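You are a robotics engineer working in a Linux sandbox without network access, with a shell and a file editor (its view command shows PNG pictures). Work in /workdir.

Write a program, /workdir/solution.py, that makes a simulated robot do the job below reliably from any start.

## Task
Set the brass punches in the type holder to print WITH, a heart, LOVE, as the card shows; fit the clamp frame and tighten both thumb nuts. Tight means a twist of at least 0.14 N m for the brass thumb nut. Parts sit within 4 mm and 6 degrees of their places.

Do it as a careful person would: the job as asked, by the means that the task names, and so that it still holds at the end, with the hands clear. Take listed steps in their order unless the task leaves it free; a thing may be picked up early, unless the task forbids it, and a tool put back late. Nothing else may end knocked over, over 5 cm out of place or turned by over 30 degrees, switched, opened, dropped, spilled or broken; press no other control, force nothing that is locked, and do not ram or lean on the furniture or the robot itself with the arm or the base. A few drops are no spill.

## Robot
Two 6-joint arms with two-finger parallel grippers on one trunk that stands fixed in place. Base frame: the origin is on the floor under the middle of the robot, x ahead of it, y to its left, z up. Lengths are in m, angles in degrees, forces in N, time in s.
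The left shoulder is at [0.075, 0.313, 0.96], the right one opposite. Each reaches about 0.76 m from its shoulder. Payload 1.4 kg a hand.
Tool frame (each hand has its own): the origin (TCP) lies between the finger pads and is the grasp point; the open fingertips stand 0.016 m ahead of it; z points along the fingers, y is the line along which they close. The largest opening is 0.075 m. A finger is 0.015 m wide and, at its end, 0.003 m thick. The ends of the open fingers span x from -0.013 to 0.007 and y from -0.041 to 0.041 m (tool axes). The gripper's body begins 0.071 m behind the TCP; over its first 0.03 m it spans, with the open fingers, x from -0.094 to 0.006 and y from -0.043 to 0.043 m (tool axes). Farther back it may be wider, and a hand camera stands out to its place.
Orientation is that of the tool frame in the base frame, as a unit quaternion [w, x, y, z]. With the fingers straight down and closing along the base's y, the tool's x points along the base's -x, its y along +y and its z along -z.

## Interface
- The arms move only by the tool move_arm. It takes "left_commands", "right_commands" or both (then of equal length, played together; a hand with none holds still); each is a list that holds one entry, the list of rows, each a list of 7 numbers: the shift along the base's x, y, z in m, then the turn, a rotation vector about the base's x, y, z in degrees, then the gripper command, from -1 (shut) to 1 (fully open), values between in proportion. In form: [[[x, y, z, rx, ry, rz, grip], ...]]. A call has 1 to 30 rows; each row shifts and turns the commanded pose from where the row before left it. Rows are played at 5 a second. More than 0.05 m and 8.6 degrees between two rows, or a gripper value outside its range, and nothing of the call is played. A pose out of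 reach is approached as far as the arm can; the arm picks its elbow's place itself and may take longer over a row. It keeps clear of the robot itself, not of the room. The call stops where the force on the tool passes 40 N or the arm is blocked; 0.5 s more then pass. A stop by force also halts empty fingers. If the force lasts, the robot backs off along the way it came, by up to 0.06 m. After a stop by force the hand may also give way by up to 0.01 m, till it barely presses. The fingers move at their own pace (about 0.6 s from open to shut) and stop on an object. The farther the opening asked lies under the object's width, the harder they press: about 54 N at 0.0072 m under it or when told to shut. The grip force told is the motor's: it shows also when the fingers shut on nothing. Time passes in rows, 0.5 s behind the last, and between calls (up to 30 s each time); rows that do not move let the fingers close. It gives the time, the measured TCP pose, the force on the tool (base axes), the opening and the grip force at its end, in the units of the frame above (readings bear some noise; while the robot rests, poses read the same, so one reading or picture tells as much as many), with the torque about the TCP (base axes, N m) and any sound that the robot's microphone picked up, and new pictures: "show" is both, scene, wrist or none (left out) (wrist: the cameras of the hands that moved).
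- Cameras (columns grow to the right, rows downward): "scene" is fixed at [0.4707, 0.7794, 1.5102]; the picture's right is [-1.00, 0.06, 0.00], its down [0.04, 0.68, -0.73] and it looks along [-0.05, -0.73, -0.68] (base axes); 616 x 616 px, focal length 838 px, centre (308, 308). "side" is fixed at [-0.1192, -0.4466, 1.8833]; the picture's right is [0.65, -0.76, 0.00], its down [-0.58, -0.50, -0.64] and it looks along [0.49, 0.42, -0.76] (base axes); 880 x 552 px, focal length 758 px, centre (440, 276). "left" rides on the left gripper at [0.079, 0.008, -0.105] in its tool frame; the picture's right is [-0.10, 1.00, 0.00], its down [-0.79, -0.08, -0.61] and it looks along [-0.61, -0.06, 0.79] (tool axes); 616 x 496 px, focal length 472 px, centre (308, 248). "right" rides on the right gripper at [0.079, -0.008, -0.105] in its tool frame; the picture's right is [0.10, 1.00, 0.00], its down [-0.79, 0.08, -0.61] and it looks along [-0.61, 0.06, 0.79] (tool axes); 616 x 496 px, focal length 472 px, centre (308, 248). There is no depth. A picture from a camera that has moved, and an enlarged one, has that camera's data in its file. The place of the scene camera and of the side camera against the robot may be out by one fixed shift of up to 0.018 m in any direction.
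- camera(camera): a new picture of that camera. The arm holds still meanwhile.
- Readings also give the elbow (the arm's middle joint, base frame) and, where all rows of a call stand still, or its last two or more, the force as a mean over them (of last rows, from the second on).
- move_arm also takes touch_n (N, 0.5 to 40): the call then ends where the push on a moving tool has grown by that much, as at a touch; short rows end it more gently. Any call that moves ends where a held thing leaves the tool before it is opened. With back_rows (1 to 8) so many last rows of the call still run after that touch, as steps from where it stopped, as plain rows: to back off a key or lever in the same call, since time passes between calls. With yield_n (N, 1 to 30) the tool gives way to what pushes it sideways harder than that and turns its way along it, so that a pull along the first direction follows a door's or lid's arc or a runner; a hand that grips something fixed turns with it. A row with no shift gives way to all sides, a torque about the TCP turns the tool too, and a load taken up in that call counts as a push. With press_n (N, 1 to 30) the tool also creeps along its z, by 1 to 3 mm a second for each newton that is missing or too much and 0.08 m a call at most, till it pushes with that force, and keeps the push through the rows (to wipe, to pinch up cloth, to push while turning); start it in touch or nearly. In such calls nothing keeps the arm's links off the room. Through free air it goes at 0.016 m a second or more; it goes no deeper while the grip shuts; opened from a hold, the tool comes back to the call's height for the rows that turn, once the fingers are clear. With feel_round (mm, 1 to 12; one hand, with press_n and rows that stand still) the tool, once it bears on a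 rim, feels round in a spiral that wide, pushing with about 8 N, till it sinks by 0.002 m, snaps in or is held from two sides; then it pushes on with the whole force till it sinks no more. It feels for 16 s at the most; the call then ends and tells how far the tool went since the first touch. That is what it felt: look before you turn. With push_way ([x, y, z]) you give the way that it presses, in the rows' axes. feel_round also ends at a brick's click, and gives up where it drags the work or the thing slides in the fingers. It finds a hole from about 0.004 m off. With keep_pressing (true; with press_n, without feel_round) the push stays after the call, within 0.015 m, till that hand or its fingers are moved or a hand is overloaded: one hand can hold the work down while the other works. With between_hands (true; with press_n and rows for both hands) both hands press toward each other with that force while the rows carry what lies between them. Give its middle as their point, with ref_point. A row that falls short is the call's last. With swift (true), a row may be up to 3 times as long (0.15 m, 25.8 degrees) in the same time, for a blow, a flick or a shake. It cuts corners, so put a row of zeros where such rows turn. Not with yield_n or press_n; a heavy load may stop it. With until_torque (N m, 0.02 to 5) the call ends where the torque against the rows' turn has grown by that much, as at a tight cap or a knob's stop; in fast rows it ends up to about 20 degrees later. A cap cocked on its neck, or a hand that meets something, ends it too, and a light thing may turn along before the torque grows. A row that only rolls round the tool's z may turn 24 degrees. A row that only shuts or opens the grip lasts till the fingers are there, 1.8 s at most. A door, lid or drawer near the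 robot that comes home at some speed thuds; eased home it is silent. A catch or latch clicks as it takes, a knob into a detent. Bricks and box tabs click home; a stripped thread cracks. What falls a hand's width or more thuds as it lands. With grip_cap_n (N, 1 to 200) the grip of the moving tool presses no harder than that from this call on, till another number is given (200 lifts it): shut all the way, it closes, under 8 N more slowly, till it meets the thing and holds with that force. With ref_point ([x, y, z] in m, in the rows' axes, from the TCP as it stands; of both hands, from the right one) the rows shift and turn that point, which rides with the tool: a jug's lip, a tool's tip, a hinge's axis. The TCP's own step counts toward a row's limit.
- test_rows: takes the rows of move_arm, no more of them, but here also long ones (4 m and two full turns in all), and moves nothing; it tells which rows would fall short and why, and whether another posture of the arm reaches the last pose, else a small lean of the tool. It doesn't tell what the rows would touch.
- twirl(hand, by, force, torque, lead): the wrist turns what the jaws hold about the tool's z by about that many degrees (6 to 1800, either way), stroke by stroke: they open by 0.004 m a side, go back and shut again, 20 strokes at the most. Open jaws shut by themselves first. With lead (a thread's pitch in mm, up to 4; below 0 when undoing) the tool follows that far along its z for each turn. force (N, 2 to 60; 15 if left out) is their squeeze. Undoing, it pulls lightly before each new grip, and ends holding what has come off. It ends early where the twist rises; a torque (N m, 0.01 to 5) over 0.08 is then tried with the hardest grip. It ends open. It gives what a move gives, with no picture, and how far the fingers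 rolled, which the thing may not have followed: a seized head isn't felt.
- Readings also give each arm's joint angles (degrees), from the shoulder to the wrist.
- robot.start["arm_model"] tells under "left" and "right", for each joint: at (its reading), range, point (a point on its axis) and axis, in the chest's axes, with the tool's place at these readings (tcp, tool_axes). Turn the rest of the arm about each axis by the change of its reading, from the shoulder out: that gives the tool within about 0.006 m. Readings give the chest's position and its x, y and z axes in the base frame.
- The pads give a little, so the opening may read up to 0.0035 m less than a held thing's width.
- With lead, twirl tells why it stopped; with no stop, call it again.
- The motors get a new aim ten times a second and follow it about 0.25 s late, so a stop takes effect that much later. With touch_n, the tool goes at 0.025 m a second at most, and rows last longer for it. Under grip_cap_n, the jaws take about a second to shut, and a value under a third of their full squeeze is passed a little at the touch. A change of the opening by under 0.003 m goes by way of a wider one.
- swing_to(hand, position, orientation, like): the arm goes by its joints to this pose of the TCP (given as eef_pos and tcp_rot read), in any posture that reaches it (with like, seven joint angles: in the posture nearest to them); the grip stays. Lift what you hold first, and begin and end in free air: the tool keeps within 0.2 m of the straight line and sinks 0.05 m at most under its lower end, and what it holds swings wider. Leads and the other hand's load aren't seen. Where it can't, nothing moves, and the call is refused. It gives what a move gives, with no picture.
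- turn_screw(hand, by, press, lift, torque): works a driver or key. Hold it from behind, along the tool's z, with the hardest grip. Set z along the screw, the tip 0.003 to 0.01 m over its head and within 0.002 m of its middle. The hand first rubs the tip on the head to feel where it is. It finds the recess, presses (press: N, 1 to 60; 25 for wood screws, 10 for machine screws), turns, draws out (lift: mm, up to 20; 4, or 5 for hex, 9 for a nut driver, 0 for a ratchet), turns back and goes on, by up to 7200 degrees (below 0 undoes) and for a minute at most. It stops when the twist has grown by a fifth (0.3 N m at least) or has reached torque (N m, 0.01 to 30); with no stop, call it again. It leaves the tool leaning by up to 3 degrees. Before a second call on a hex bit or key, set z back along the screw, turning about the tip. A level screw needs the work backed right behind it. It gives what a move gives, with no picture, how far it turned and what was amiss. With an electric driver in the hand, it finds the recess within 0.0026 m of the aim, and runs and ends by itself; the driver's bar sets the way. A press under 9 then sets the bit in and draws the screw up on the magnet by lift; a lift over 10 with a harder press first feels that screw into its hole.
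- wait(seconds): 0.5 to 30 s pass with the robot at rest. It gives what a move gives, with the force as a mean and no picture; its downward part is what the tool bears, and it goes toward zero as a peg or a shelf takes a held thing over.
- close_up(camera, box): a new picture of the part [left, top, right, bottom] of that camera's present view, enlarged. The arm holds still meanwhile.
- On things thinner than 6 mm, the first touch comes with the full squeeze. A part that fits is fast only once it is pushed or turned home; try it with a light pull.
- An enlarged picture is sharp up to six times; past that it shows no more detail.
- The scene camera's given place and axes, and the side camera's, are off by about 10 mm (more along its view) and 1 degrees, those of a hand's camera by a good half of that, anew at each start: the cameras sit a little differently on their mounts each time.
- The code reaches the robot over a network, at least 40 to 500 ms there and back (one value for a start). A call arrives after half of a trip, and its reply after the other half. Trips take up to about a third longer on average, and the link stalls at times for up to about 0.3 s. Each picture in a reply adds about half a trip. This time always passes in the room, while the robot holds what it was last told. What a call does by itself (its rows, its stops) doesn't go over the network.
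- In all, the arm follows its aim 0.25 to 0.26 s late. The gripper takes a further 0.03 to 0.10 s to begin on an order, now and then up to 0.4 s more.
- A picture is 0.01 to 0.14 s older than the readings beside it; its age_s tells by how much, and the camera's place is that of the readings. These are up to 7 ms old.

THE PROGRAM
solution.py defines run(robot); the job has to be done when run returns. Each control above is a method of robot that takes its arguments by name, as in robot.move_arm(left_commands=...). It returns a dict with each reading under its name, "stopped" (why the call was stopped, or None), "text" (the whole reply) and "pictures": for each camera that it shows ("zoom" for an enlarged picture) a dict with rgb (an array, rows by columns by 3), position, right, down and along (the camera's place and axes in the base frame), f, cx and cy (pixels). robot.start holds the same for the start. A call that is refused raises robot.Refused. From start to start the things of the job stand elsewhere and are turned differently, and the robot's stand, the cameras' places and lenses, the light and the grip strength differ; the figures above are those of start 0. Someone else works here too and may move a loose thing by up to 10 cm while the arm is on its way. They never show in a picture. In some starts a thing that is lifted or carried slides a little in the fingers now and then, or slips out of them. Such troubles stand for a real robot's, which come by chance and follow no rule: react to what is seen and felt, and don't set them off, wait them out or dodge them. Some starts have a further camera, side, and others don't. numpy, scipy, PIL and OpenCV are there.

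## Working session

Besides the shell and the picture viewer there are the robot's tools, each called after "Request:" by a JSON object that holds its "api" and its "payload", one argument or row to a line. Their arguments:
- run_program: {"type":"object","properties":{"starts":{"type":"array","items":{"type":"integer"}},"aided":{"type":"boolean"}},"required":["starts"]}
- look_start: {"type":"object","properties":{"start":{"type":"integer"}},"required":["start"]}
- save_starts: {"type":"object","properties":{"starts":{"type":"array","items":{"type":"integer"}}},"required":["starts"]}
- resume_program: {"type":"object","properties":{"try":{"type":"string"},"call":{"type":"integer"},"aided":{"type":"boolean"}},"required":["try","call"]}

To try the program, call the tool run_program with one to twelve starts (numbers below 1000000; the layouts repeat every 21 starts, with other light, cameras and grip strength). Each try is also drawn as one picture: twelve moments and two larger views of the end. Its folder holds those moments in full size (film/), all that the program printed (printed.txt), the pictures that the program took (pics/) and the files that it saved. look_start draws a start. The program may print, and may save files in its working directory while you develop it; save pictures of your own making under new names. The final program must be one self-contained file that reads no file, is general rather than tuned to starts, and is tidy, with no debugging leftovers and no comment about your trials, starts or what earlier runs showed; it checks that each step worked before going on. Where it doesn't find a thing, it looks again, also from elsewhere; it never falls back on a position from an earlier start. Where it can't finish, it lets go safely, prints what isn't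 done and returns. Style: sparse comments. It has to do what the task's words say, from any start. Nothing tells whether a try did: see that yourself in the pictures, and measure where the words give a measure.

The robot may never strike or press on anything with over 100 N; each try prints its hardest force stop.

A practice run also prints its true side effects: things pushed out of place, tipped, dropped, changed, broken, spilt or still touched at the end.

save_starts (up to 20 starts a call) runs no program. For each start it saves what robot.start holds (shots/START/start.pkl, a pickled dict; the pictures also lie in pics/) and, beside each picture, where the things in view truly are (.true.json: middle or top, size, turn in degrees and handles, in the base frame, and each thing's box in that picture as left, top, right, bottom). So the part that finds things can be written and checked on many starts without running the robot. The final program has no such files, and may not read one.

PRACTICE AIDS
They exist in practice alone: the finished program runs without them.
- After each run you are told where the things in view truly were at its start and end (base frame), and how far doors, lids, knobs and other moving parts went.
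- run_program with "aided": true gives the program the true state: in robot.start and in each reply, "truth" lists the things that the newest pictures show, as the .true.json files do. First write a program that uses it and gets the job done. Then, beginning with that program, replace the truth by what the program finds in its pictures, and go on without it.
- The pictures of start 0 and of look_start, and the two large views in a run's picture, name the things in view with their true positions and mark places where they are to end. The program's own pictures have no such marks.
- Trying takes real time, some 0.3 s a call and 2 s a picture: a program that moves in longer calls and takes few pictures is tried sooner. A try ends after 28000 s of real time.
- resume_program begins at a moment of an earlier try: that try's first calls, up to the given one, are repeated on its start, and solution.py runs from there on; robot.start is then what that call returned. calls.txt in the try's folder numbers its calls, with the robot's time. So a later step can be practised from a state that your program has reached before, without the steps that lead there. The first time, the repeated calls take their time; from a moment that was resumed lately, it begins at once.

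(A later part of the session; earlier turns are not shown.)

```bash
cd /workdir && ls && wc -l src/*.py dev/*.py && cat mk.sh
```

```text
bak
bk.sh
dev
mk.sh
mont.py
pics
runs
shots
solution.py
src
start0
tools_list.py
v
   132 src/a_geom.py
   209 src/b_shapes.py
   309 src/c_view.py
   130 src/d_map.py
   113 src/e_arm.py
   305 src/f_world.py
   256 src/g_plan.py
   342 src/h_job.py
    45 dev/ba.py
    25 dev/ba2.py
    17 dev/card_dbg.py
    13 dev/ck.py
    18 dev/col.py
    32 dev/dv.py
    31 dev/e1.py
    35 dev/e2.py
    36 dev/e3.py
    26 dev/err.py
    44 dev/exp_base.py
    38 dev/f1.py
    19 dev/f2.py
    20 dev/fing.py
    24 dev/glyph.py
    12 dev/h1.py
    45 dev/jobtail.py
    24 dev/joint.py
    37 dev/kin.py
    22 dev/m2.py
    25 dev/m3.py
    36 dev/m4.py
    36 dev/m5.py
     8 dev/m6.py
    23 dev/m7.py
    26 dev/m_punch.py
    14 dev/obs_dump.py
    29 dev/ov.py
    68 dev/p1.py
     8 dev/plot.py
    38 dev/replay.py
     7 dev/sub.py
    12 dev/t1.py
    13 dev/t2.py
    19 dev/t3.py
    19 dev/t4.py
    18 dev/t5.py
    17 dev/t6.py
     9 dev/t7.py
    33 dev/t8.py
    61 dev/tail.py
   100 dev/vis0.py
    25 dev/x4.py
    41 dev/x5.py
    37 dev/xbase.py
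     6 dev/y1.py
     7 dev/y2.py
     7 dev/y3.py
    33 dev/y4.py
    24 dev/z1.py
    26 dev/z1a.py
    39 dev/z1b.py
    35 dev/z1c.py
     7 dev/z1d.py
    24 dev/z1e.py
  3289 total
#!/bin/bash
# mk.sh [dev files...] : build solution.py
cat src/*.py "$@" > solution.py && python -c "import ast;ast.parse(open('solution.py').read())" && wc -l solution.py
```

```bash
cd /workdir && cat src/a_geom.py src/b_shapes.py src/c_view.py
```

```text
"""Sets the punches of WITH (heart) LOVE in the type holder, fits the clamp frame and tightens both nuts."""
import collections
import functools

import cv2
import numpy as np
from scipy.spatial import ConvexHull
from scipy.spatial.transform import Rotation

A = np.array
norm = np.linalg.norm
X, Y, Z = np.eye(3)
MM = 1e-3
TABLE = 0.76


# ---------------------------------------------------------------- poses

def unit(v):
    return v / (norm(v, axis=-1, keepdims=True) + 1e-12)


def rot(v):
    return Rotation.from_rotvec(np.array(v, float), degrees=True).as_matrix()


def rotvec(R):
    return Rotation.from_matrix(R[..., :3, :3]).as_rotvec(degrees=True)


def pose(p=(0, 0, 0), R=np.eye(3)):
    p, R = np.asarray(p, float), np.asarray(R, float)
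    T = np.zeros(np.broadcast_shapes(p.shape[:-1], R.shape[:-2]) + (4, 4))
    T[..., :3, :3], T[..., :3, 3], T[..., 3, 3] = R, p, 1
    return T


def turn(axis, angle):
    return pose(R=rot(np.multiply.outer(angle, axis)))


def shift(x=0.0, y=0.0, z=0.0):
    return pose([x, y, z])


def flat(x, y, yaw=0.0, z=TABLE):
    return shift(x, y, z) @ turn(Z, yaw)


def place(T):
    return T[..., :3, 3]


def apply(T, P):
    return P @ np.swapaxes(T[..., :3, :3], -1, -2) + (T[..., None, :3, 3] if T.ndim > 2 else T[:3, 3])


def about(p, T):
    return pose(p) @ T @ pose(-p)


def heading(v):
    return np.degrees(np.arctan2(v[..., 1], v[..., 0]))


def tilt(T):
    return np.degrees(np.arccos(np.clip(T[..., 2, 2], -1, 1)))


def nudged(T, twist):
    return pose(place(T) + twist[:3], rot(np.degrees(twist[3:])) @ T[:3, :3])


def between(T0, T1):
    return np.r_[place(T1) - place(T0), np.radians(rotvec(T1[:3, :3] @ T0[:3, :3].T))]


def grid(*axes):
    return np.stack(np.meshgrid(*axes, indexing="ij"), -1).reshape(-1, len(axes))


inv = np.linalg.inv


# ---------------------------------------------------------------- arm kinematics

SHOULDER = {"left": A([0.06, 0.3, 0.96]), "right": A([0.06, -0.3, 0.96])}
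UPPER_ARM, FOREARM, WRIST, HAND, HAND_OFFSET, ELBOW_BEND = 0.264, 0.2522, 0.0737, 0.1666, 0.044, 13.76
JOINT_LOW = A([-120, -60, ELBOW_BEND + 8, -88, -88, -118])
JOINT_HIGH = A([120, 118, 170, 88, 88, 118])
DOWN = turn(Y, 180)


def joints(side, T):
    x, z = T[..., :3, 0], T[..., :3, 2]
    w = place(T) - HAND * z - HAND_OFFSET * x - SHOULDER[side]
    out = unit(w * [1, 1, 0])
    pitch = np.arctan2((z * out).sum(-1), z[..., 2]) % (2 * np.pi)
    r, h = (w * out).sum(-1) - 0.02 - WRIST * np.sin(pitch), w[..., 2] - WRIST * np.cos(pitch)
    elbow = np.arccos(np.clip((r * r + h * h - UPPER_ARM ** 2 - FOREARM ** 2) / (2 * UPPER_ARM * FOREARM), -1, 1))
    lift = np.arctan2(r, h) - np.arctan2(FOREARM * np.sin(elbow), UPPER_ARM + FOREARM * np.cos(elbow))
    elbow = elbow + np.radians(ELBOW_BEND)
    x0 = out * np.cos(pitch)[..., None] - Z * np.sin(pitch)[..., None]
    swing = np.arcsin(np.clip((z * np.cross(Z, out)).sum(-1), -1, 1))
    roll = np.arctan2((np.cross(x0, x) * z).sum(-1), (x0 * x).sum(-1))
    return np.degrees(np.stack([np.radians(heading(w)), lift, elbow, pitch - lift - elbow, swing, roll], -1))


def reach(side, T):
    """Degrees left to the nearest joint limit; below zero the pose is out of reach."""
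    q = joints(side, T)
    return np.minimum(q - JOINT_LOW, JOINT_HIGH - q).min(-1)


def chain(side, q):
    """Points on the six joint axes, those axes, and the tool's pose."""
    out, across = rot(q[0] * Z)[:, :2].T
    way = lambda a: rot(a * across)[:, 2]
    pitch = q[1:4].sum()
    links = [SHOULDER[side], 0.02 * out, UPPER_ARM * way(q[1]), FOREARM * way(q[1] + q[2] - ELBOW_BEND),
             WRIST * way(pitch), 0 * Z]
    points = np.cumsum(links, 0)
    z = rot(-q[4] * way(pitch + 90)) @ way(pitch)
    x = rot(q[5] * z) @ way(pitch + 90)
    tool = pose(points[-1] + HAND * z + HAND_OFFSET * x, np.c_[x, np.cross(z, x), z])
    return points, A([Z, across, across, across, -way(pitch + 90), z]), tool


def tool_at(p, yaw=0.0, lean=0.0):
    return pose(p) @ turn(Z, yaw) @ turn(Y, -lean) @ DOWN


# ---------------------------------------------------------------- shapes (given in mm)

def path(points):
    points = np.asarray(points, float)
    return np.stack([points[:-1], points[1:]], 1)


def loop(points):
    return path(np.r_[points, points[:1]])


def rim(a, b, z):
    return loop([(-a, -b, z), (a, -b, z), (a, b, z), (-a, b, z)])


def slab(a, b, low, high):
    return grid([-a, a], [-b, b], [low, high])


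def uprights(a, b, low, high):
    return slab(a, b, low, high).reshape(4, 2, 3)


def block(a, b, low, high):
    return np.r_[rim(a, b, low), rim(a, b, high), uprights(a, b, low, high)]


def circle(x, radius, z, count=16):
    angles = np.arange(count) * 2 * np.pi / count
    return np.c_[x + radius * np.cos(angles), radius * np.sin(angles), np.full(count, z)]


def drum(x, radius, low, high):
    return np.r_[circle(x, radius, low, 10), circle(x, radius, high, 10)]


def dotted(lines, step):
    """Points along the lines, each with the piece of line that it stands for."""
    counts = np.maximum(1, (norm(lines[:, 1] - lines[:, 0], axis=1) / step).round().astype(int))
    pieces = np.repeat((lines[:, 1] - lines[:, 0]) / counts[:, None], counts, 0)
    along = np.concatenate([np.arange(n) + 0.5 for n in counts])
    return (np.repeat(lines[:, 0], counts, 0) + along[:, None] * pieces) * MM, pieces * MM


class Shape:
    """Convex solids and their looks: edges, drums (x, radius, low, high), and patches that have or lack a colour."""

    def __init__(self, solids, lines=(), step=1.0, drums=(), colour=None, patches=None, glyph=None, rough=0.05,
                 trust=0.3, kind=None):
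        self.kind, self.solids = kind or self, [np.asarray(s, float) * MM for s in solids]
        self.corners = np.concatenate(self.solids)
        self.middle = (self.corners.min(0) + self.corners.max(0)) / 2
        self.radius = norm(self.corners - self.middle, axis=1).max()
        self.grain, self.trust = min(self.radius / 3, 0.012), trust
        faces = [np.unique(ConvexHull(s).equations.round(6), axis=0) for s in self.solids]
        self.hull = ConvexHull(self.corners).equations
        self.planes = A([np.resize(f, (max(map(len, faces)), 4)) for f in faces])
        self.drums, self.colour, self.glyph, self.rough = drums, colour, glyph, rough * MM
        self.patches = [(np.asarray(p) * MM, sign) for p, sign in patches or [(s, 1) for s in solids]]
        if len(lines):
            self.dots = dotted(np.concatenate(lines), step)
        if glyph:
            self.glyph_dots = dotted(np.concatenate([loop(np.c_[g, np.full(len(g), 24)]) for g in glyph]), step)

    def distance(self, P):
        return (P @ self.planes[..., :3].reshape(-1, 3).T + self.planes[..., 3].ravel()).reshape(
            P.shape[:-1] + self.planes.shape[:2]).max(-1).min(-1)

    def hides(self, P, eye, margin=-1e-4):
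        at_point = self.planes[..., :3] @ P.T + self.planes[..., 3:] - margin
        slope = (self.planes[..., :3] @ eye + self.planes[..., 3] - margin)[..., None] - at_point
        cross = -at_point / np.where(abs(slope) < 1e-9, 1e-9, slope)
        enter, leave = np.where(slope < 0, cross, 0).max(1), np.where(slope < 0, 1, cross).min(1)
        return (enter < leave).any(0)

    def faces(self, eye):
        return self.glyph is not None and unit(eye - 0.024 * Z)[2] > 0.3

    def coat(self, eye, pixels, size):
        image = np.zeros(size, np.float32)
        for points, sign in self.patches + ([(self.solids[1][1::2], 0)] if self.faces(eye) else []):
            hull = cv2.convexHull((np.clip(pixels(points), -2e3, 2e3) * 8).astype(np.int32))
            cv2.fillConvexPoly(image, hull, sign, shift=3)
        return image

    def edges(self, eye, letter=True):
        """Edge points in sight of the eye, their pieces, and whether the pale side is known to be on their left."""
        parts = [self.dots]
        for x, radius, low, high in self.drums:
            angles = np.radians(heading(eye - x * MM * X) + np.linspace(-90, 90, 9))
            foot = np.c_[x + radius * np.cos(angles), radius * np.sin(angles), np.full(9, low)]
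            parts.append(dotted(path(np.r_[foot[:1] + (high - low) * Z, foot, foot[-1:] + (high - low) * Z]), 1.0))
        plain = sum(len(p) for p, _ in parts)
        if letter and self.faces(eye):
            parts.append(self.glyph_dots)
        P, pieces = map(np.concatenate, zip(*parts))
        seen = ~self.hides(P, eye)
        return P[seen], pieces[seen], (np.arange(len(P)) >= plain)[seen]


def outline_of(text, mirrored=False):
    points = A(text.split(), float).reshape(-1, 2) / 10
    return np.r_[points, (points * [-1, 1])[points[:, 0] > 0][::-1]] if mirrored else points


def punch(width, outer, *holes):
    a = width / 2
    glyph = [g if (cv2.contourArea(np.float32(g), True) > 0) == (g is outer) else g[::-1] for g in (outer, *holes)]
    shoulder = path([(-a, 9, 6), (-a, 13, 6), (a, 13, 6), (a, 9, 6), (-a, 9, 6)])
    return Shape([slab(a, 13, 0, 6), slab(a, 9, 0, 22)],
                 [rim(a, 13, 0), uprights(a, 13, 0, 6), shoulder, shoulder * [1, -1, 1], uprights(a, 9, 6, 22),
                  rim(a, 9, 22)], colour="brass", glyph=glyph)


PUNCHES = {
    "W": punch(21.5, outline_of("0 44 11 44 40 -31 66 57 59 57 59 71 104 71 104 57 90 57 52 -71 29 -71 0 6", True)),
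    "I": punch(9, outline_of("32 71 32 57 12 57 12 -57 32 -57 32 -71", True)),
    "T": punch(14, outline_of("61 71 61 32 45 32 45 49 12 49 12 -57 30 -57 30 -71", True)),
    "H": punch(16.5, outline_of("39 11 39 57 28 57 28 71 74 71 74 57 63 57 63 -57 74 -57 74 -71 28 -71 28 -57 "
                                "39 -57 39 -11", True)),
    "heart": punch(15.8, outline_of("0 40 12 53 33 60 52 53 63 39 66 24 58 2 13 -41 0 -60", True)),
    "L": punch(12, outline_of("54 71 54 57 44 57 44 -57 54 -57 54 -71 -51 -71 -51 -32 -35 -32 -35 -49 19 -49 "
                              "19 57 8 57 8 71")),
    "O": punch(17.5, circle(0, 1, 0, 24)[:, :2] * [7.5, 7.2], circle(0, 1, 0, 24)[:, :2] * [4.9, 5.1]),
    "V": punch(15, outline_of("0 -34 31 57 26 57 26 71 71 71 71 57 57 57 12 -71", True)),
    "E": punch(13, outline_of("24 -11 -30 -11 -30 11 24 11 24 49 -40 49 -40 32 -56 32 -56 71 59 71 59 57 48 57 "
                              "48 -57 59 -57 59 -71 -56 -71 -56 -32 -40 -32 -40 -49 24 -49")),
    "F": punch(11.3, outline_of("13 -11 -21 -11 -21 11 13 11 13 49 -32 49 -32 32 -48 32 -48 71 48 71 48 57 37 57 "
                                "37 -57 48 -57 48 -71 2 -71 2 -57 13 -57")),
    "A": punch(18, outline_of("10 71 72 -57 87 -57 87 -71 44 -71 44 -57 47 -57 36 -35", True),
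               outline_of("0 43 26 -13", True)),
    "N": punch(19.5, outline_of("-90 71 -44 71 -44 57 -56 57 -56 -41 52 71 77 71 77 -57 90 -57 90 -71 44 -71 44 -57 "
                                "56 -57 56 41 -52 -71 -77 -71 -77 57 -90 57")),
}
ROW = ["W", "I", "T", "H", "heart", "L", "O", "V", "E"]
STUD, POCKET_END, POCKET_SIDE = 100.2, 68.5, 13.35
POCKET_FLOOR, HOLDER_TOP, FRAME_SEAT, NUT_SEAT, STUD_TOP = 9.8, 15.4, 15.8, 19.8, 29.5


def walls(a, b, inner_a, inner_b, low, high):
    return [grid(x, y, [low, high]) for s in (-1, 1)
            for x, y in (([-a, a], [s * inner_b, s * b]), ([s * inner_a, s * a], [-b, b]))]


def on_card(a, low, high, side=-1):
    return A([(x, side * 42.5 * (1 - t) + 8.2 * t, 109 * t) for x, t in ((-a, low), (a, low), (a, high), (-a, high))])


def holder_shape(row=(), clamped=False, kind=None):
    """The holder: empty, with a row of (punch, seat), or also with the frame on."""
    solids = [slab(113, 24, 0, POCKET_FLOOR), *walls(113, 24, POCKET_END, POCKET_SIDE, 0, HOLDER_TOP),
              *[drum(x, 3, 0, STUD_TOP) for x in (-STUD, STUD)]]
    lines = [block(113, 24, 0, HOLDER_TOP), *[loop(circle(x, 1.9, STUD_TOP, 10)) for x in (-STUD, STUD)]]
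    lines += [loop(apply(seat, np.c_[g, np.full(len(g), 24)] * MM) / MM) for shape, seat in row for g in shape.glyph]
    patches = [(slab(123, 36, 0, HOLDER_TOP), -1), (slab(113, 24, 0, HOLDER_TOP), 1)]
    if row:
        solids += [slab(67, 13, 0, POCKET_FLOOR + 6), slab(67, 9, 0, POCKET_FLOOR + 22)]
        patches.append((slab(69, 13, HOLDER_TOP, POCKET_FLOOR + 24), 0))
    else:
        lines.append(block(POCKET_END, POCKET_SIDE, POCKET_FLOOR, HOLDER_TOP))
    if clamped:
        solids += walls(113, 22, 70.5, 10.2, FRAME_SEAT, NUT_SEAT)
        lines += [rim(113, 22, NUT_SEAT), rim(70.5, 10.2, NUT_SEAT)]
        patches = [(slab(123, 36, 0, HOLDER_TOP), -1), (slab(113, 24, 0, STUD_TOP + 5), 0)]
    drums = [(x, 3, HOLDER_TOP, STUD_TOP - 1.4) for x in (-STUD, STUD)]
    return Shape(solids, lines, 1.5, drums, "steel", patches, rough=0.25 if row else 0.05, trust=0.03, kind=kind)


HOLDER = holder_shape()
FRAME = Shape(walls(113, 22, 70.5, 10.2, 0, 4),
              [block(113, 22, 0, 4), block(70.5, 10.2, 0, 4), *[loop(circle(x, 3.7, 4)) for x in (-STUD, STUD)]], 1.5,
              colour="wood", patches=[(slab(113, 22, 4, 4), -1), (slab(70, 10, 4, 4), 1)], trust=0.03)
FULL_ROW = Shape([slab(69, 13, HOLDER_TOP, POCKET_FLOOR + 6), slab(69, 9, HOLDER_TOP, POCKET_FLOOR + 24)])
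REST = Shape([slab(90, 24, 0, 3.5), *[slab(7, 24, 0, 12) + x * X for x in (-74, 74)]])
NUT = Shape([drum(0, 10.9, 0, 11)], [loop(circle(0, 10.9, 11, 32)), loop(circle(0, 3.1, 11))], 1.0,
            [(0, 10.9, 0, 11)], "brass", rough=0.25, trust=0.15)
BOARD = Shape([slab(82, 90, 0, 11)], [block(82, 90, 0, 11)], 3.0,
              colour="wood", patches=[(slab(97, 105, 0, 11), -1), (slab(82, 90, 0, 11), 1)])
CARD = Shape([np.r_[on_card(75, 0, 1), on_card(75, 0, 1, 1)]],
             [loop(on_card(*band)) for band in ((75, 0, 1), (68, 0.125, 0.347), (68, 0.382, 0.526), (41, 0.19, 0.278))], 2.0,
             colour="plain", patches=[(on_card(75, 0, 1), 1), (on_card(68, 0.125, 0.347), 0),
                                      (on_card(68, 0.382, 0.526), -1), (on_card(41, 0.19, 0.278), -1)],
             rough=0.5, trust=0.01)
FINGER = [(16, -4.5, 2.9), (-12, -31, 7.9), (-49, -76, 25), (-64, -90, 25)]


@functools.lru_cache(None)
def gripper(opening):
    """The hand at an opening in mm; its edges are the outline of the fingertips."""
    half, solids, lines, skin = opening / 2, [], [], []
    for side in (A([1, 1, 1]), A([1, -1, 1])):
        cuts = A([grid([x, 6], [half, half + thick], [z]) for z, x, thick in FINGER]) * side
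        solids += [np.r_[a, b] for a, b in zip(cuts, cuts[1:])]
        lines += [path(A(p) * side) for p in ([(6, half + 7.7, -11), (6, half + 2.9, 15.3)],
                                              [(5.5, half, 16), (-4.5, half, 16), (-21, half, -2.3)])]
        for a, b, count, step in zip(cuts, cuts[1:], (8, 4, 2), (4.0, 10.0, 16.0)):
            skin += [dotted(loop(c[[0, 1, 3, 2]]), step)[0] for c in np.linspace(a, b, count)]
        skin.append(cuts[0] * MM)
    body, camera = grid([-94, 8], [-43, 43], [-61, -170]), grid([62, 96], [-24, 24], [-87, -125])
    skin += [MM * grid(*np.linspace(box[0], box[-1], 5).T) for box in (body, camera)]
< truncated lines 333-364 >
...vd(np.c_[picture["right"], picture["down"], picture["along"]])
    return pose(picture["position"], u @ vt)


class Thing:
    def __init__(self, shape, T, floor=TABLE):
        self.shape, self.T, self.floor, self.named, self.moves = shape, T, floor, False, 0

    @property
    def middle(self):
        return apply(self.T, self.shape.middle)

    def distance(self, P):
        return self.shape.distance(apply(inv(self.T), P))


class Lens:
    """A camera's pose and optics, and the known things that may stand in its way."""

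    def __init__(self, picture):
        self.camera, self.hand, self.things = camera_of(picture), None, []
        self.f, self.centre = picture["f"], A([picture["cx"], picture["cy"]]) - 0.5
        self.size = A(np.shape(picture["rgb"])[1::-1])

    @property
    def eye(self):
        return place(self.camera)

    def project(self, P):
        d = (P - self.eye) @ self.camera[:3, :3]
        return self.centre + self.f * d[..., :2] / np.maximum(d[..., 2:], 1e-3)

    def on_plane(self, uv, z):
        ray = np.concatenate([(uv - self.centre) / self.f, np.ones(uv.shape[:-1] + (1,))], -1) @ self.camera[:3, :3].T
        return self.eye + ray * (z - self.eye[2]) / np.minimum(ray[..., 2:], -1e-3)

    def scale(self, p):
        return self.f / norm(p - self.eye, axis=-1)

    def inside(self, P, border=3):
        uv = self.project(P)
        return ((uv > border) & (uv < self.size - 1 - border)).all(-1)

    def shows(self, P, but=None):
        seen = self.inside(P)
        for thing in self.things + [self.hand] * bool(self.hand):
            gap = norm(np.cross(unit(P - self.eye), thing.middle - self.eye), axis=-1).min(initial=1)
            if thing is not but and gap < thing.shape.radius:
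                back = inv(thing.T)
                margin = 8e-4 if thing is self.hand else -3e-4
                seen &= ~thing.shape.hides(apply(back, P), apply(back, self.eye), margin)
        return seen

    def share(self, thing):
        return self.shows(apply(thing.T, thing.shape.edges(apply(inv(thing.T), self.eye))[0]), thing).mean()


class View(Lens):
    def __init__(self, picture, white):
        super().__init__(picture)
        smooth = blur(np.asarray(picture["rgb"], np.float32), 0.7)
        self.lab = cv2.cvtColor(smooth / 255, cv2.COLOR_RGB2Lab)
        r, g, b = np.moveaxis(smooth / np.float32(white) + 0.02, 2, 0)
        strength, hue = 1 - b / r, (g - b) / np.maximum(r - b, 0.02)
        self.light = (r + g) / 2
        self.brass = np.maximum(ramp(strength, 0.36, 0.5) * ramp(hue, 0.52, 0.6),
                                ramp(strength, 0.74, 0.82) * ramp(hue, 0.38, 0.46))
        self.wood = ramp((1.8 * r - 3 * g + 1.2 * b) / r, 0.1, 0.2) * ramp(strength, 0.12, 0.2)
        self.plain = ramp(abs(strength), 0.25, 0.18) * ramp(self.light, 0.5, 0.62)
        self.steel = ramp(strength, 0.2, 0.12) * ramp(self.light, 0.7, 0.55)
        self.mask = np.ones_like(self.light)

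    def outline(self, things, margin=0):
        image = np.zeros_like(self.light)
        for corners in (apply(thing.T, solid) for thing in things for solid in thing.shape.solids):
            cv2.fillConvexPoly(image, cv2.convexHull(np.int32(np.clip(self.project(corners), -9e3, 9e3))), 1)
        return cv2.dilate(image, np.ones((2 * margin + 1,) * 2))

    def brass_spots(self, known=()):
        """Places where brass shows that none of the known things accounts for, the largest first."""
        rest = self.brass * self.mask * (1 - self.outline(known, int(0.003 * self.f / (self.eye[2] - TABLE))))
        found = cv2.morphologyEx((rest > 0.6).astype(np.uint8), cv2.MORPH_OPEN, np.ones((2, 2)))
        _, _, stats, middles = cv2.connectedComponentsWithStats(found)
        spots = self.on_plane(middles[1:], TABLE + 0.012)
        areas = stats[1:, 4] / self.scale(spots) ** 2
        near = (abs(spots[:, 0] - 0.5) < 0.32) & (abs(spots[:, 1]) < 0.65)
        return [spots[k] for k in np.argsort(-areas) if near[k] and 50e-6 < areas[k] < 4000e-6]


def search(view, guesses, centre, radius, cell):
    """Slides each (shape, pose) over the level plane round the centre; gives (score, shape, pose), best first."""
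    half = int(1.5 * max(shape.radius for shape, _ in guesses) / cell) + 2
    free = int(radius / cell)
    steps = np.arange(-half - free, half + free + 1) * cell
    uv = view.project(centre + np.dstack([*np.meshgrid(steps, steps), np.zeros((len(steps),) * 2)]))
    softness = max(0.3, 0.5 * cell * view.scale(centre))
    lab = blur(sample(blur(view.lab, softness), uv), 0.6)
    gx, gy = np.gradient(lab, axis=1), np.gradient(lab, axis=0)
    field = np.dstack([(gx * gx - gy * gy).sum(2), (2 * gx * gy).sum(2)]) / ((gx * gx + gy * gy).sum(2)[..., None] + 5)
    valid = sample(view.mask, uv, cv2.BORDER_CONSTANT)[..., None]
    tint = sample(blur(getattr(view, guesses[0][0].colour), softness), uv) - 0.5
    image = np.float32(np.dstack([blur(field * valid, 0.7), tint]) * valid)
    cells = lambda P: (view.on_plane(view.project(P), centre[2]) - centre)[:, :2] / cell + half
    results = []
    for shape, T in guesses:
        eye = apply(inv(T), view.eye)
        P, pieces, _ = shape.edges(eye, letter=False)
        at = cells(apply(T, P))
        d = cells(apply(T, P + pieces)) - at
        template = np.zeros((2 * half + 1,) * 2 + (3,), np.float32)
        u, v = np.clip(at.round().astype(int), 0, 2 * half).T
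        across = np.c_[d[:, 1] ** 2 - d[:, 0] ** 2, -2 * d[:, 0] * d[:, 1], 0 * u]
        np.add.at(template, (v, u), across / (norm(d, axis=1)[:, None] + 1e-9))
        template[..., 2] = shape.coat(eye, lambda P: cells(apply(T, P)), template.shape[:2]) * cell / shape.grain
        match = cv2.matchTemplate(image, template, cv2.TM_CCORR)
        _, score, _, (u, v) = cv2.minMaxLoc(match)
        results.append((score * cell, shape, shift((u - free) * cell, (v - free) * cell) @ T))
    return sorted(results, key=lambda r: -r[0])


def nearest_edges(view, uv, across, pale_left, reach):
    """For each point, the offset in pixels to the likeliest edge across it, and how clear that edge is."""
    steps = np.arange(-reach - 2, reach + 3)
    along = across[:, ::-1] * [-1, 1]
    profile = sum(sample(view.lab, uv[:, None] + steps[:, None] * across[:, None] + k * along[:, None])
                  for k in (-1.5, 0, 1.5)) / 3
    change = (profile[:, 2:] - profile[:, :-2]) / 2
    size = norm(change, axis=2) * ~(pale_left[:, None] & (change[..., 0] < 0))
    before, peak, after = size[:, :-2], size[:, 1:-1], size[:, 2:]
    merit = (peak >= before) * (peak > after) * peak / (peak + 2.5) * np.exp(-(steps[2:-2] / (0.85 * reach)) ** 2)
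    best = np.arange(len(uv)), merit.argmax(1)
    a, b, c = before[best], peak[best], after[best]
    offset = steps[2:-2][best[1]] + np.clip(0.5 * (a - c) / np.minimum(a - 2 * b + c, -1e-6), -0.5, 0.5)
    return offset, (merit[best] > 0) * b * b / (b * b + 1.5 ** 2)


FREE = np.repeat([0.05, 0.6], 3)


class Fit(Thing):
    """A shape fitted to the edges in a view, with the measures of how well it fits."""

    def __init__(self, view, shape, T, reach=0.002, but=None, letter=True, freedom=FREE, axes=np.eye(3)):
        super().__init__(shape, T)
        self.support = self.length = self.share = self.tint = self.letter = self.score = 0.0
        scale = view.scale(self.middle)
        first = max(4.0, reach * scale)
        tether = np.kron(np.eye(2), axes) / freedom
        prior, trust = tether @ tether.T, shape.trust / (0.7 + 900 / scale) ** 2
        damping = np.diag(trust * np.repeat([1e4, 30], 3))
        for pixels in np.geomspace(first, 3, 3 + int(np.log2(first))).round().astype(int):
            P, pieces, pale_left = shape.edges(apply(inv(self.T), view.eye), letter)
            seen = view.shows(apply(self.T, P), but)
            if seen.sum() < 15:
                return
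            P, pieces, pale_left = P[seen], pieces[seen], pale_left[seen]
            uv = view.project(apply(self.T, P))
            d = view.project(apply(self.T, P + pieces)) - uv
            across = unit(d[:, ::-1] * [1, -1])
            offset, clear = nearest_edges(view, uv, across, pale_left, pixels)
            aim = uv + offset[:, None] * across
            for _ in range(3):
                points = apply(self.T, P)
                miss = ((aim - view.project(points)) * across).sum(1)
                c = (points - view.eye) @ view.camera[:3, :3]
                pull = np.c_[across, -(across * c[:, :2]).sum(1) / c[:, 2]] * view.f / c[:, 2:] @ view.camera[:3, :3].T
                J = np.c_[pull, np.cross(points - place(self.T), pull)]
                weight = trust * clear / (1 + (miss / max(0.7, 0.2 * pixels)) ** 2) ** 2
                normal = J.T @ (J * weight[:, None])
                force = J.T @ (weight * miss) + prior @ between(self.T, T)
                self.T = nudged(self.T, np.linalg.solve(normal + prior + damping, force))
        hit, lengths = clear * (abs(miss) < 1 + shape.rough * scale), norm(d, axis=1) / scale
        self.length, self.share = hit @ lengths, seen.mean()
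        self.support = self.length / lengths.sum()
        self.score = (hit - 0.35) @ lengths
        sight = self.middle - view.eye
        depth = np.r_[sight * min(0.015, 0.0008 * norm(sight) / shape.radius), 0, 0, 0]
        self.covariance = inv(normal + np.diag([1e2] * 3 + [4] * 3)) + np.outer(depth, depth)
        if shape.colour:
            self.weigh_colour(view, but, letter)

    def weigh_colour(self, view, but, letter):
        eye = apply(inv(self.T), view.eye)
        if letter and self.shape.faces(eye):
            self.letter = read_letter(view, self, but)[0]
        coat = self.shape.coat(eye, lambda P: view.project(apply(self.T, P)), view.mask.shape) * view.mask
        agreement = coat * (getattr(view, self.shape.colour) - 0.5)
        self.tint = 0.5 + min([agreement[part].mean() for part in (coat > 0, coat < 0) if part.any()], default=-0.5)
        self.score += agreement.sum() / view.scale(self.middle) ** 2 / self.shape.grain + 0.15 * self.letter ** 3


def read_letter(view, thing, but=None, slack=(0, 0)):
    """Correlation of a punch's face, as seen, with its letter, and the pose within the slack that gives it."""
    cell, shape = 3e-4, thing.shape
    half = A([width_of(shape) / 2 / cell - 1, 0.0082 / cell]).astype(int)
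    face = lambda a, b: np.dstack(np.meshgrid(np.arange(-a, a + 1) * cell, np.arange(-b, b + 1) * cell, 0.024))
    seen = np.float32(sample(view.light, view.project(apply(thing.T, face(*half + slack)))))
    P = face(*half)
    letter = np.zeros(P.shape[:2], np.float32)
    cv2.fillPoly(letter, [np.int32(16 * (g * MM / cell + half)) for g in shape.glyph], 1, shift=4)
    sight = P - apply(inv(thing.T), view.eye)
    use = (abs((P - sight * 0.002 / sight[..., 2:])[..., :2]) < (half + [0, 2]) * cell).all(-1) | (letter > 0)
    use &= view.shows(apply(thing.T, P.reshape(-1, 3)), but).reshape(use.shape)
    if use.mean() < 0.4:
        return 0.0, thing.T
    letter = blur(letter, max(1.0, 1 / (cell * view.scale(thing.middle))))
    match = cv2.matchTemplate(seen, letter, cv2.TM_CCOEFF_NORMED, mask=np.float32(use))
    _, best, _, at = cv2.minMaxLoc(np.nan_to_num(match, posinf=0))
    return best, thing.T @ shift(*(A(at) - slack) * cell)


def by_letter(view, shape, T, but):
    return [read_letter(view, Thing(shape, T), but, (14, 8))[1]] if shape.faces(apply(inv(T), view.eye)) else []


def resting(shape, R, at):
    """The shape, so turned, with its lowest corner on the table and its middle over a place."""
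    return pose([*(at - R @ shape.middle)[:2], TABLE - (shape.corners @ R.T)[:, 2].min()], R)


def punch_guesses(at, tilts, turns):
    return [(PUNCHES[k], resting(PUNCHES[k], rot(yaw * Z) @ rot(t), at))
            for k in "ILTHNW" for t in tilts for yaw in range(0, turns, 10)]


def best_of(fits):
    return max(fits, key=lambda f: f.score)


def polished(view, fit, but=None):
    if fit.letter < 0.7 or fit.support > 0.8:
        return fit
    rocked = [fit.T @ shift(z=0.024) @ turn(axis, 9) @ shift(z=-0.024) for axis in (X, -X, Y, -Y)]
    return best_of([fit] + [Fit(view, fit.shape, T, but=but) for T in rocked])


def name_punch(view, fit):
    """Tries the letters, and so the widths, on a fitted punch."""
    if fit.shape.faces(apply(inv(fit.T), view.eye)):
        options = [(*read_letter(view, Thing(shape, fit.T @ turn(Z, flip)), slack=(14, 5)), shape)
                   for shape in PUNCHES.values() for flip in (0, 180)]
    else:
        options = [(-abs(width_of(shape) - width_of(fit.shape)), fit.T, shape) for shape in PUNCHES.values()]
    options.sort(key=lambda o: -o[0])
    return polished(view, best_of(Fit(view, shape, T, 0.0012) for _, T, shape in options[:5]))


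def believable(fit):
    return (fit.letter > 0.85 and fit.support > 0.45) or (fit.support > 0.62 and fit.tint > 0.7 and fit.share > 0.6)


def recognise(view, at, radius=0.02):
    """The nut or punch that shows best near a place."""
    best = Fit(view, *search(view, [(NUT, resting(NUT, np.eye(3), at))], at, radius, MM)[0][1:])
    stages = (([0 * X], 180), ([90 * Y, 104 * X, 32 * X, 32 * Y], 360),
              ([23 * (X + Y), 23 * (X - Y), 60 * X, 60 * Y], 360))
    for tilts, turns in stages:
        if believable(best) and best.support > 0.62 and (best.shape is NUT or best.letter > 0.88 or tilt(best.T) > 75):
            break
        found = search(view, punch_guesses(at, tilts, turns), at, radius, MM)[:14]
        fits = sorted((Fit(view, shape, T, letter=False) for _, shape, T in found), key=lambda f: -f.score)
        best = best_of([best] + [name_punch(view, fit) for fit in fits[:2]])
    return best


def refit(view, shape, poses, radius, but, freedom):
    """The best fit of a shape within a radius of some poses that share a place."""
    cell = np.clip(radius / 40, MM, 3 * MM)
    found = search(view, [(shape, T) for T in poses], apply(poses[0], shape.middle), radius, cell)
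    starts = [pose(view.eye + (place(T) - view.eye) * k, T[:3, :3]) for _, _, T in found[:2 + 2 * (radius > 0.05)]
              for k in ((0.97, 1, 1.03) if freedom[2] > 0.007 and shape.radius > 0.05 else (1,))]
    starts += poses[:1] + by_letter(view, shape, poses[0], but)
    return best_of(Fit(view, shape, T, 2 * cell, but, freedom=freedom) for T in starts)


def find_fingers(view, opening):
    """Fits the dark fingertips in a view whose camera is given in the tool's frame."""
    shape = gripper(opening)
    P, pieces = shape.dots
    across = unit(np.cross(P - view.eye, pieces)) * np.sign(P[:, 1:2]) * 0.0012
    offsets = grid(*[np.arange(-0.0165, 0.017, 0.0015)] * 3)
    shade = blur(np.sqrt(view.light), 1.5)
    outside, inside = (sample(shade, view.project(offsets[:, None] + (P + k * across)[::2])) for k in (1, -1))
    best = offsets[(outside - inside).mean(1).argmax()]
    return Fit(view, shape, pose(best), freedom=np.repeat([0.05, 0.008], 3))
```

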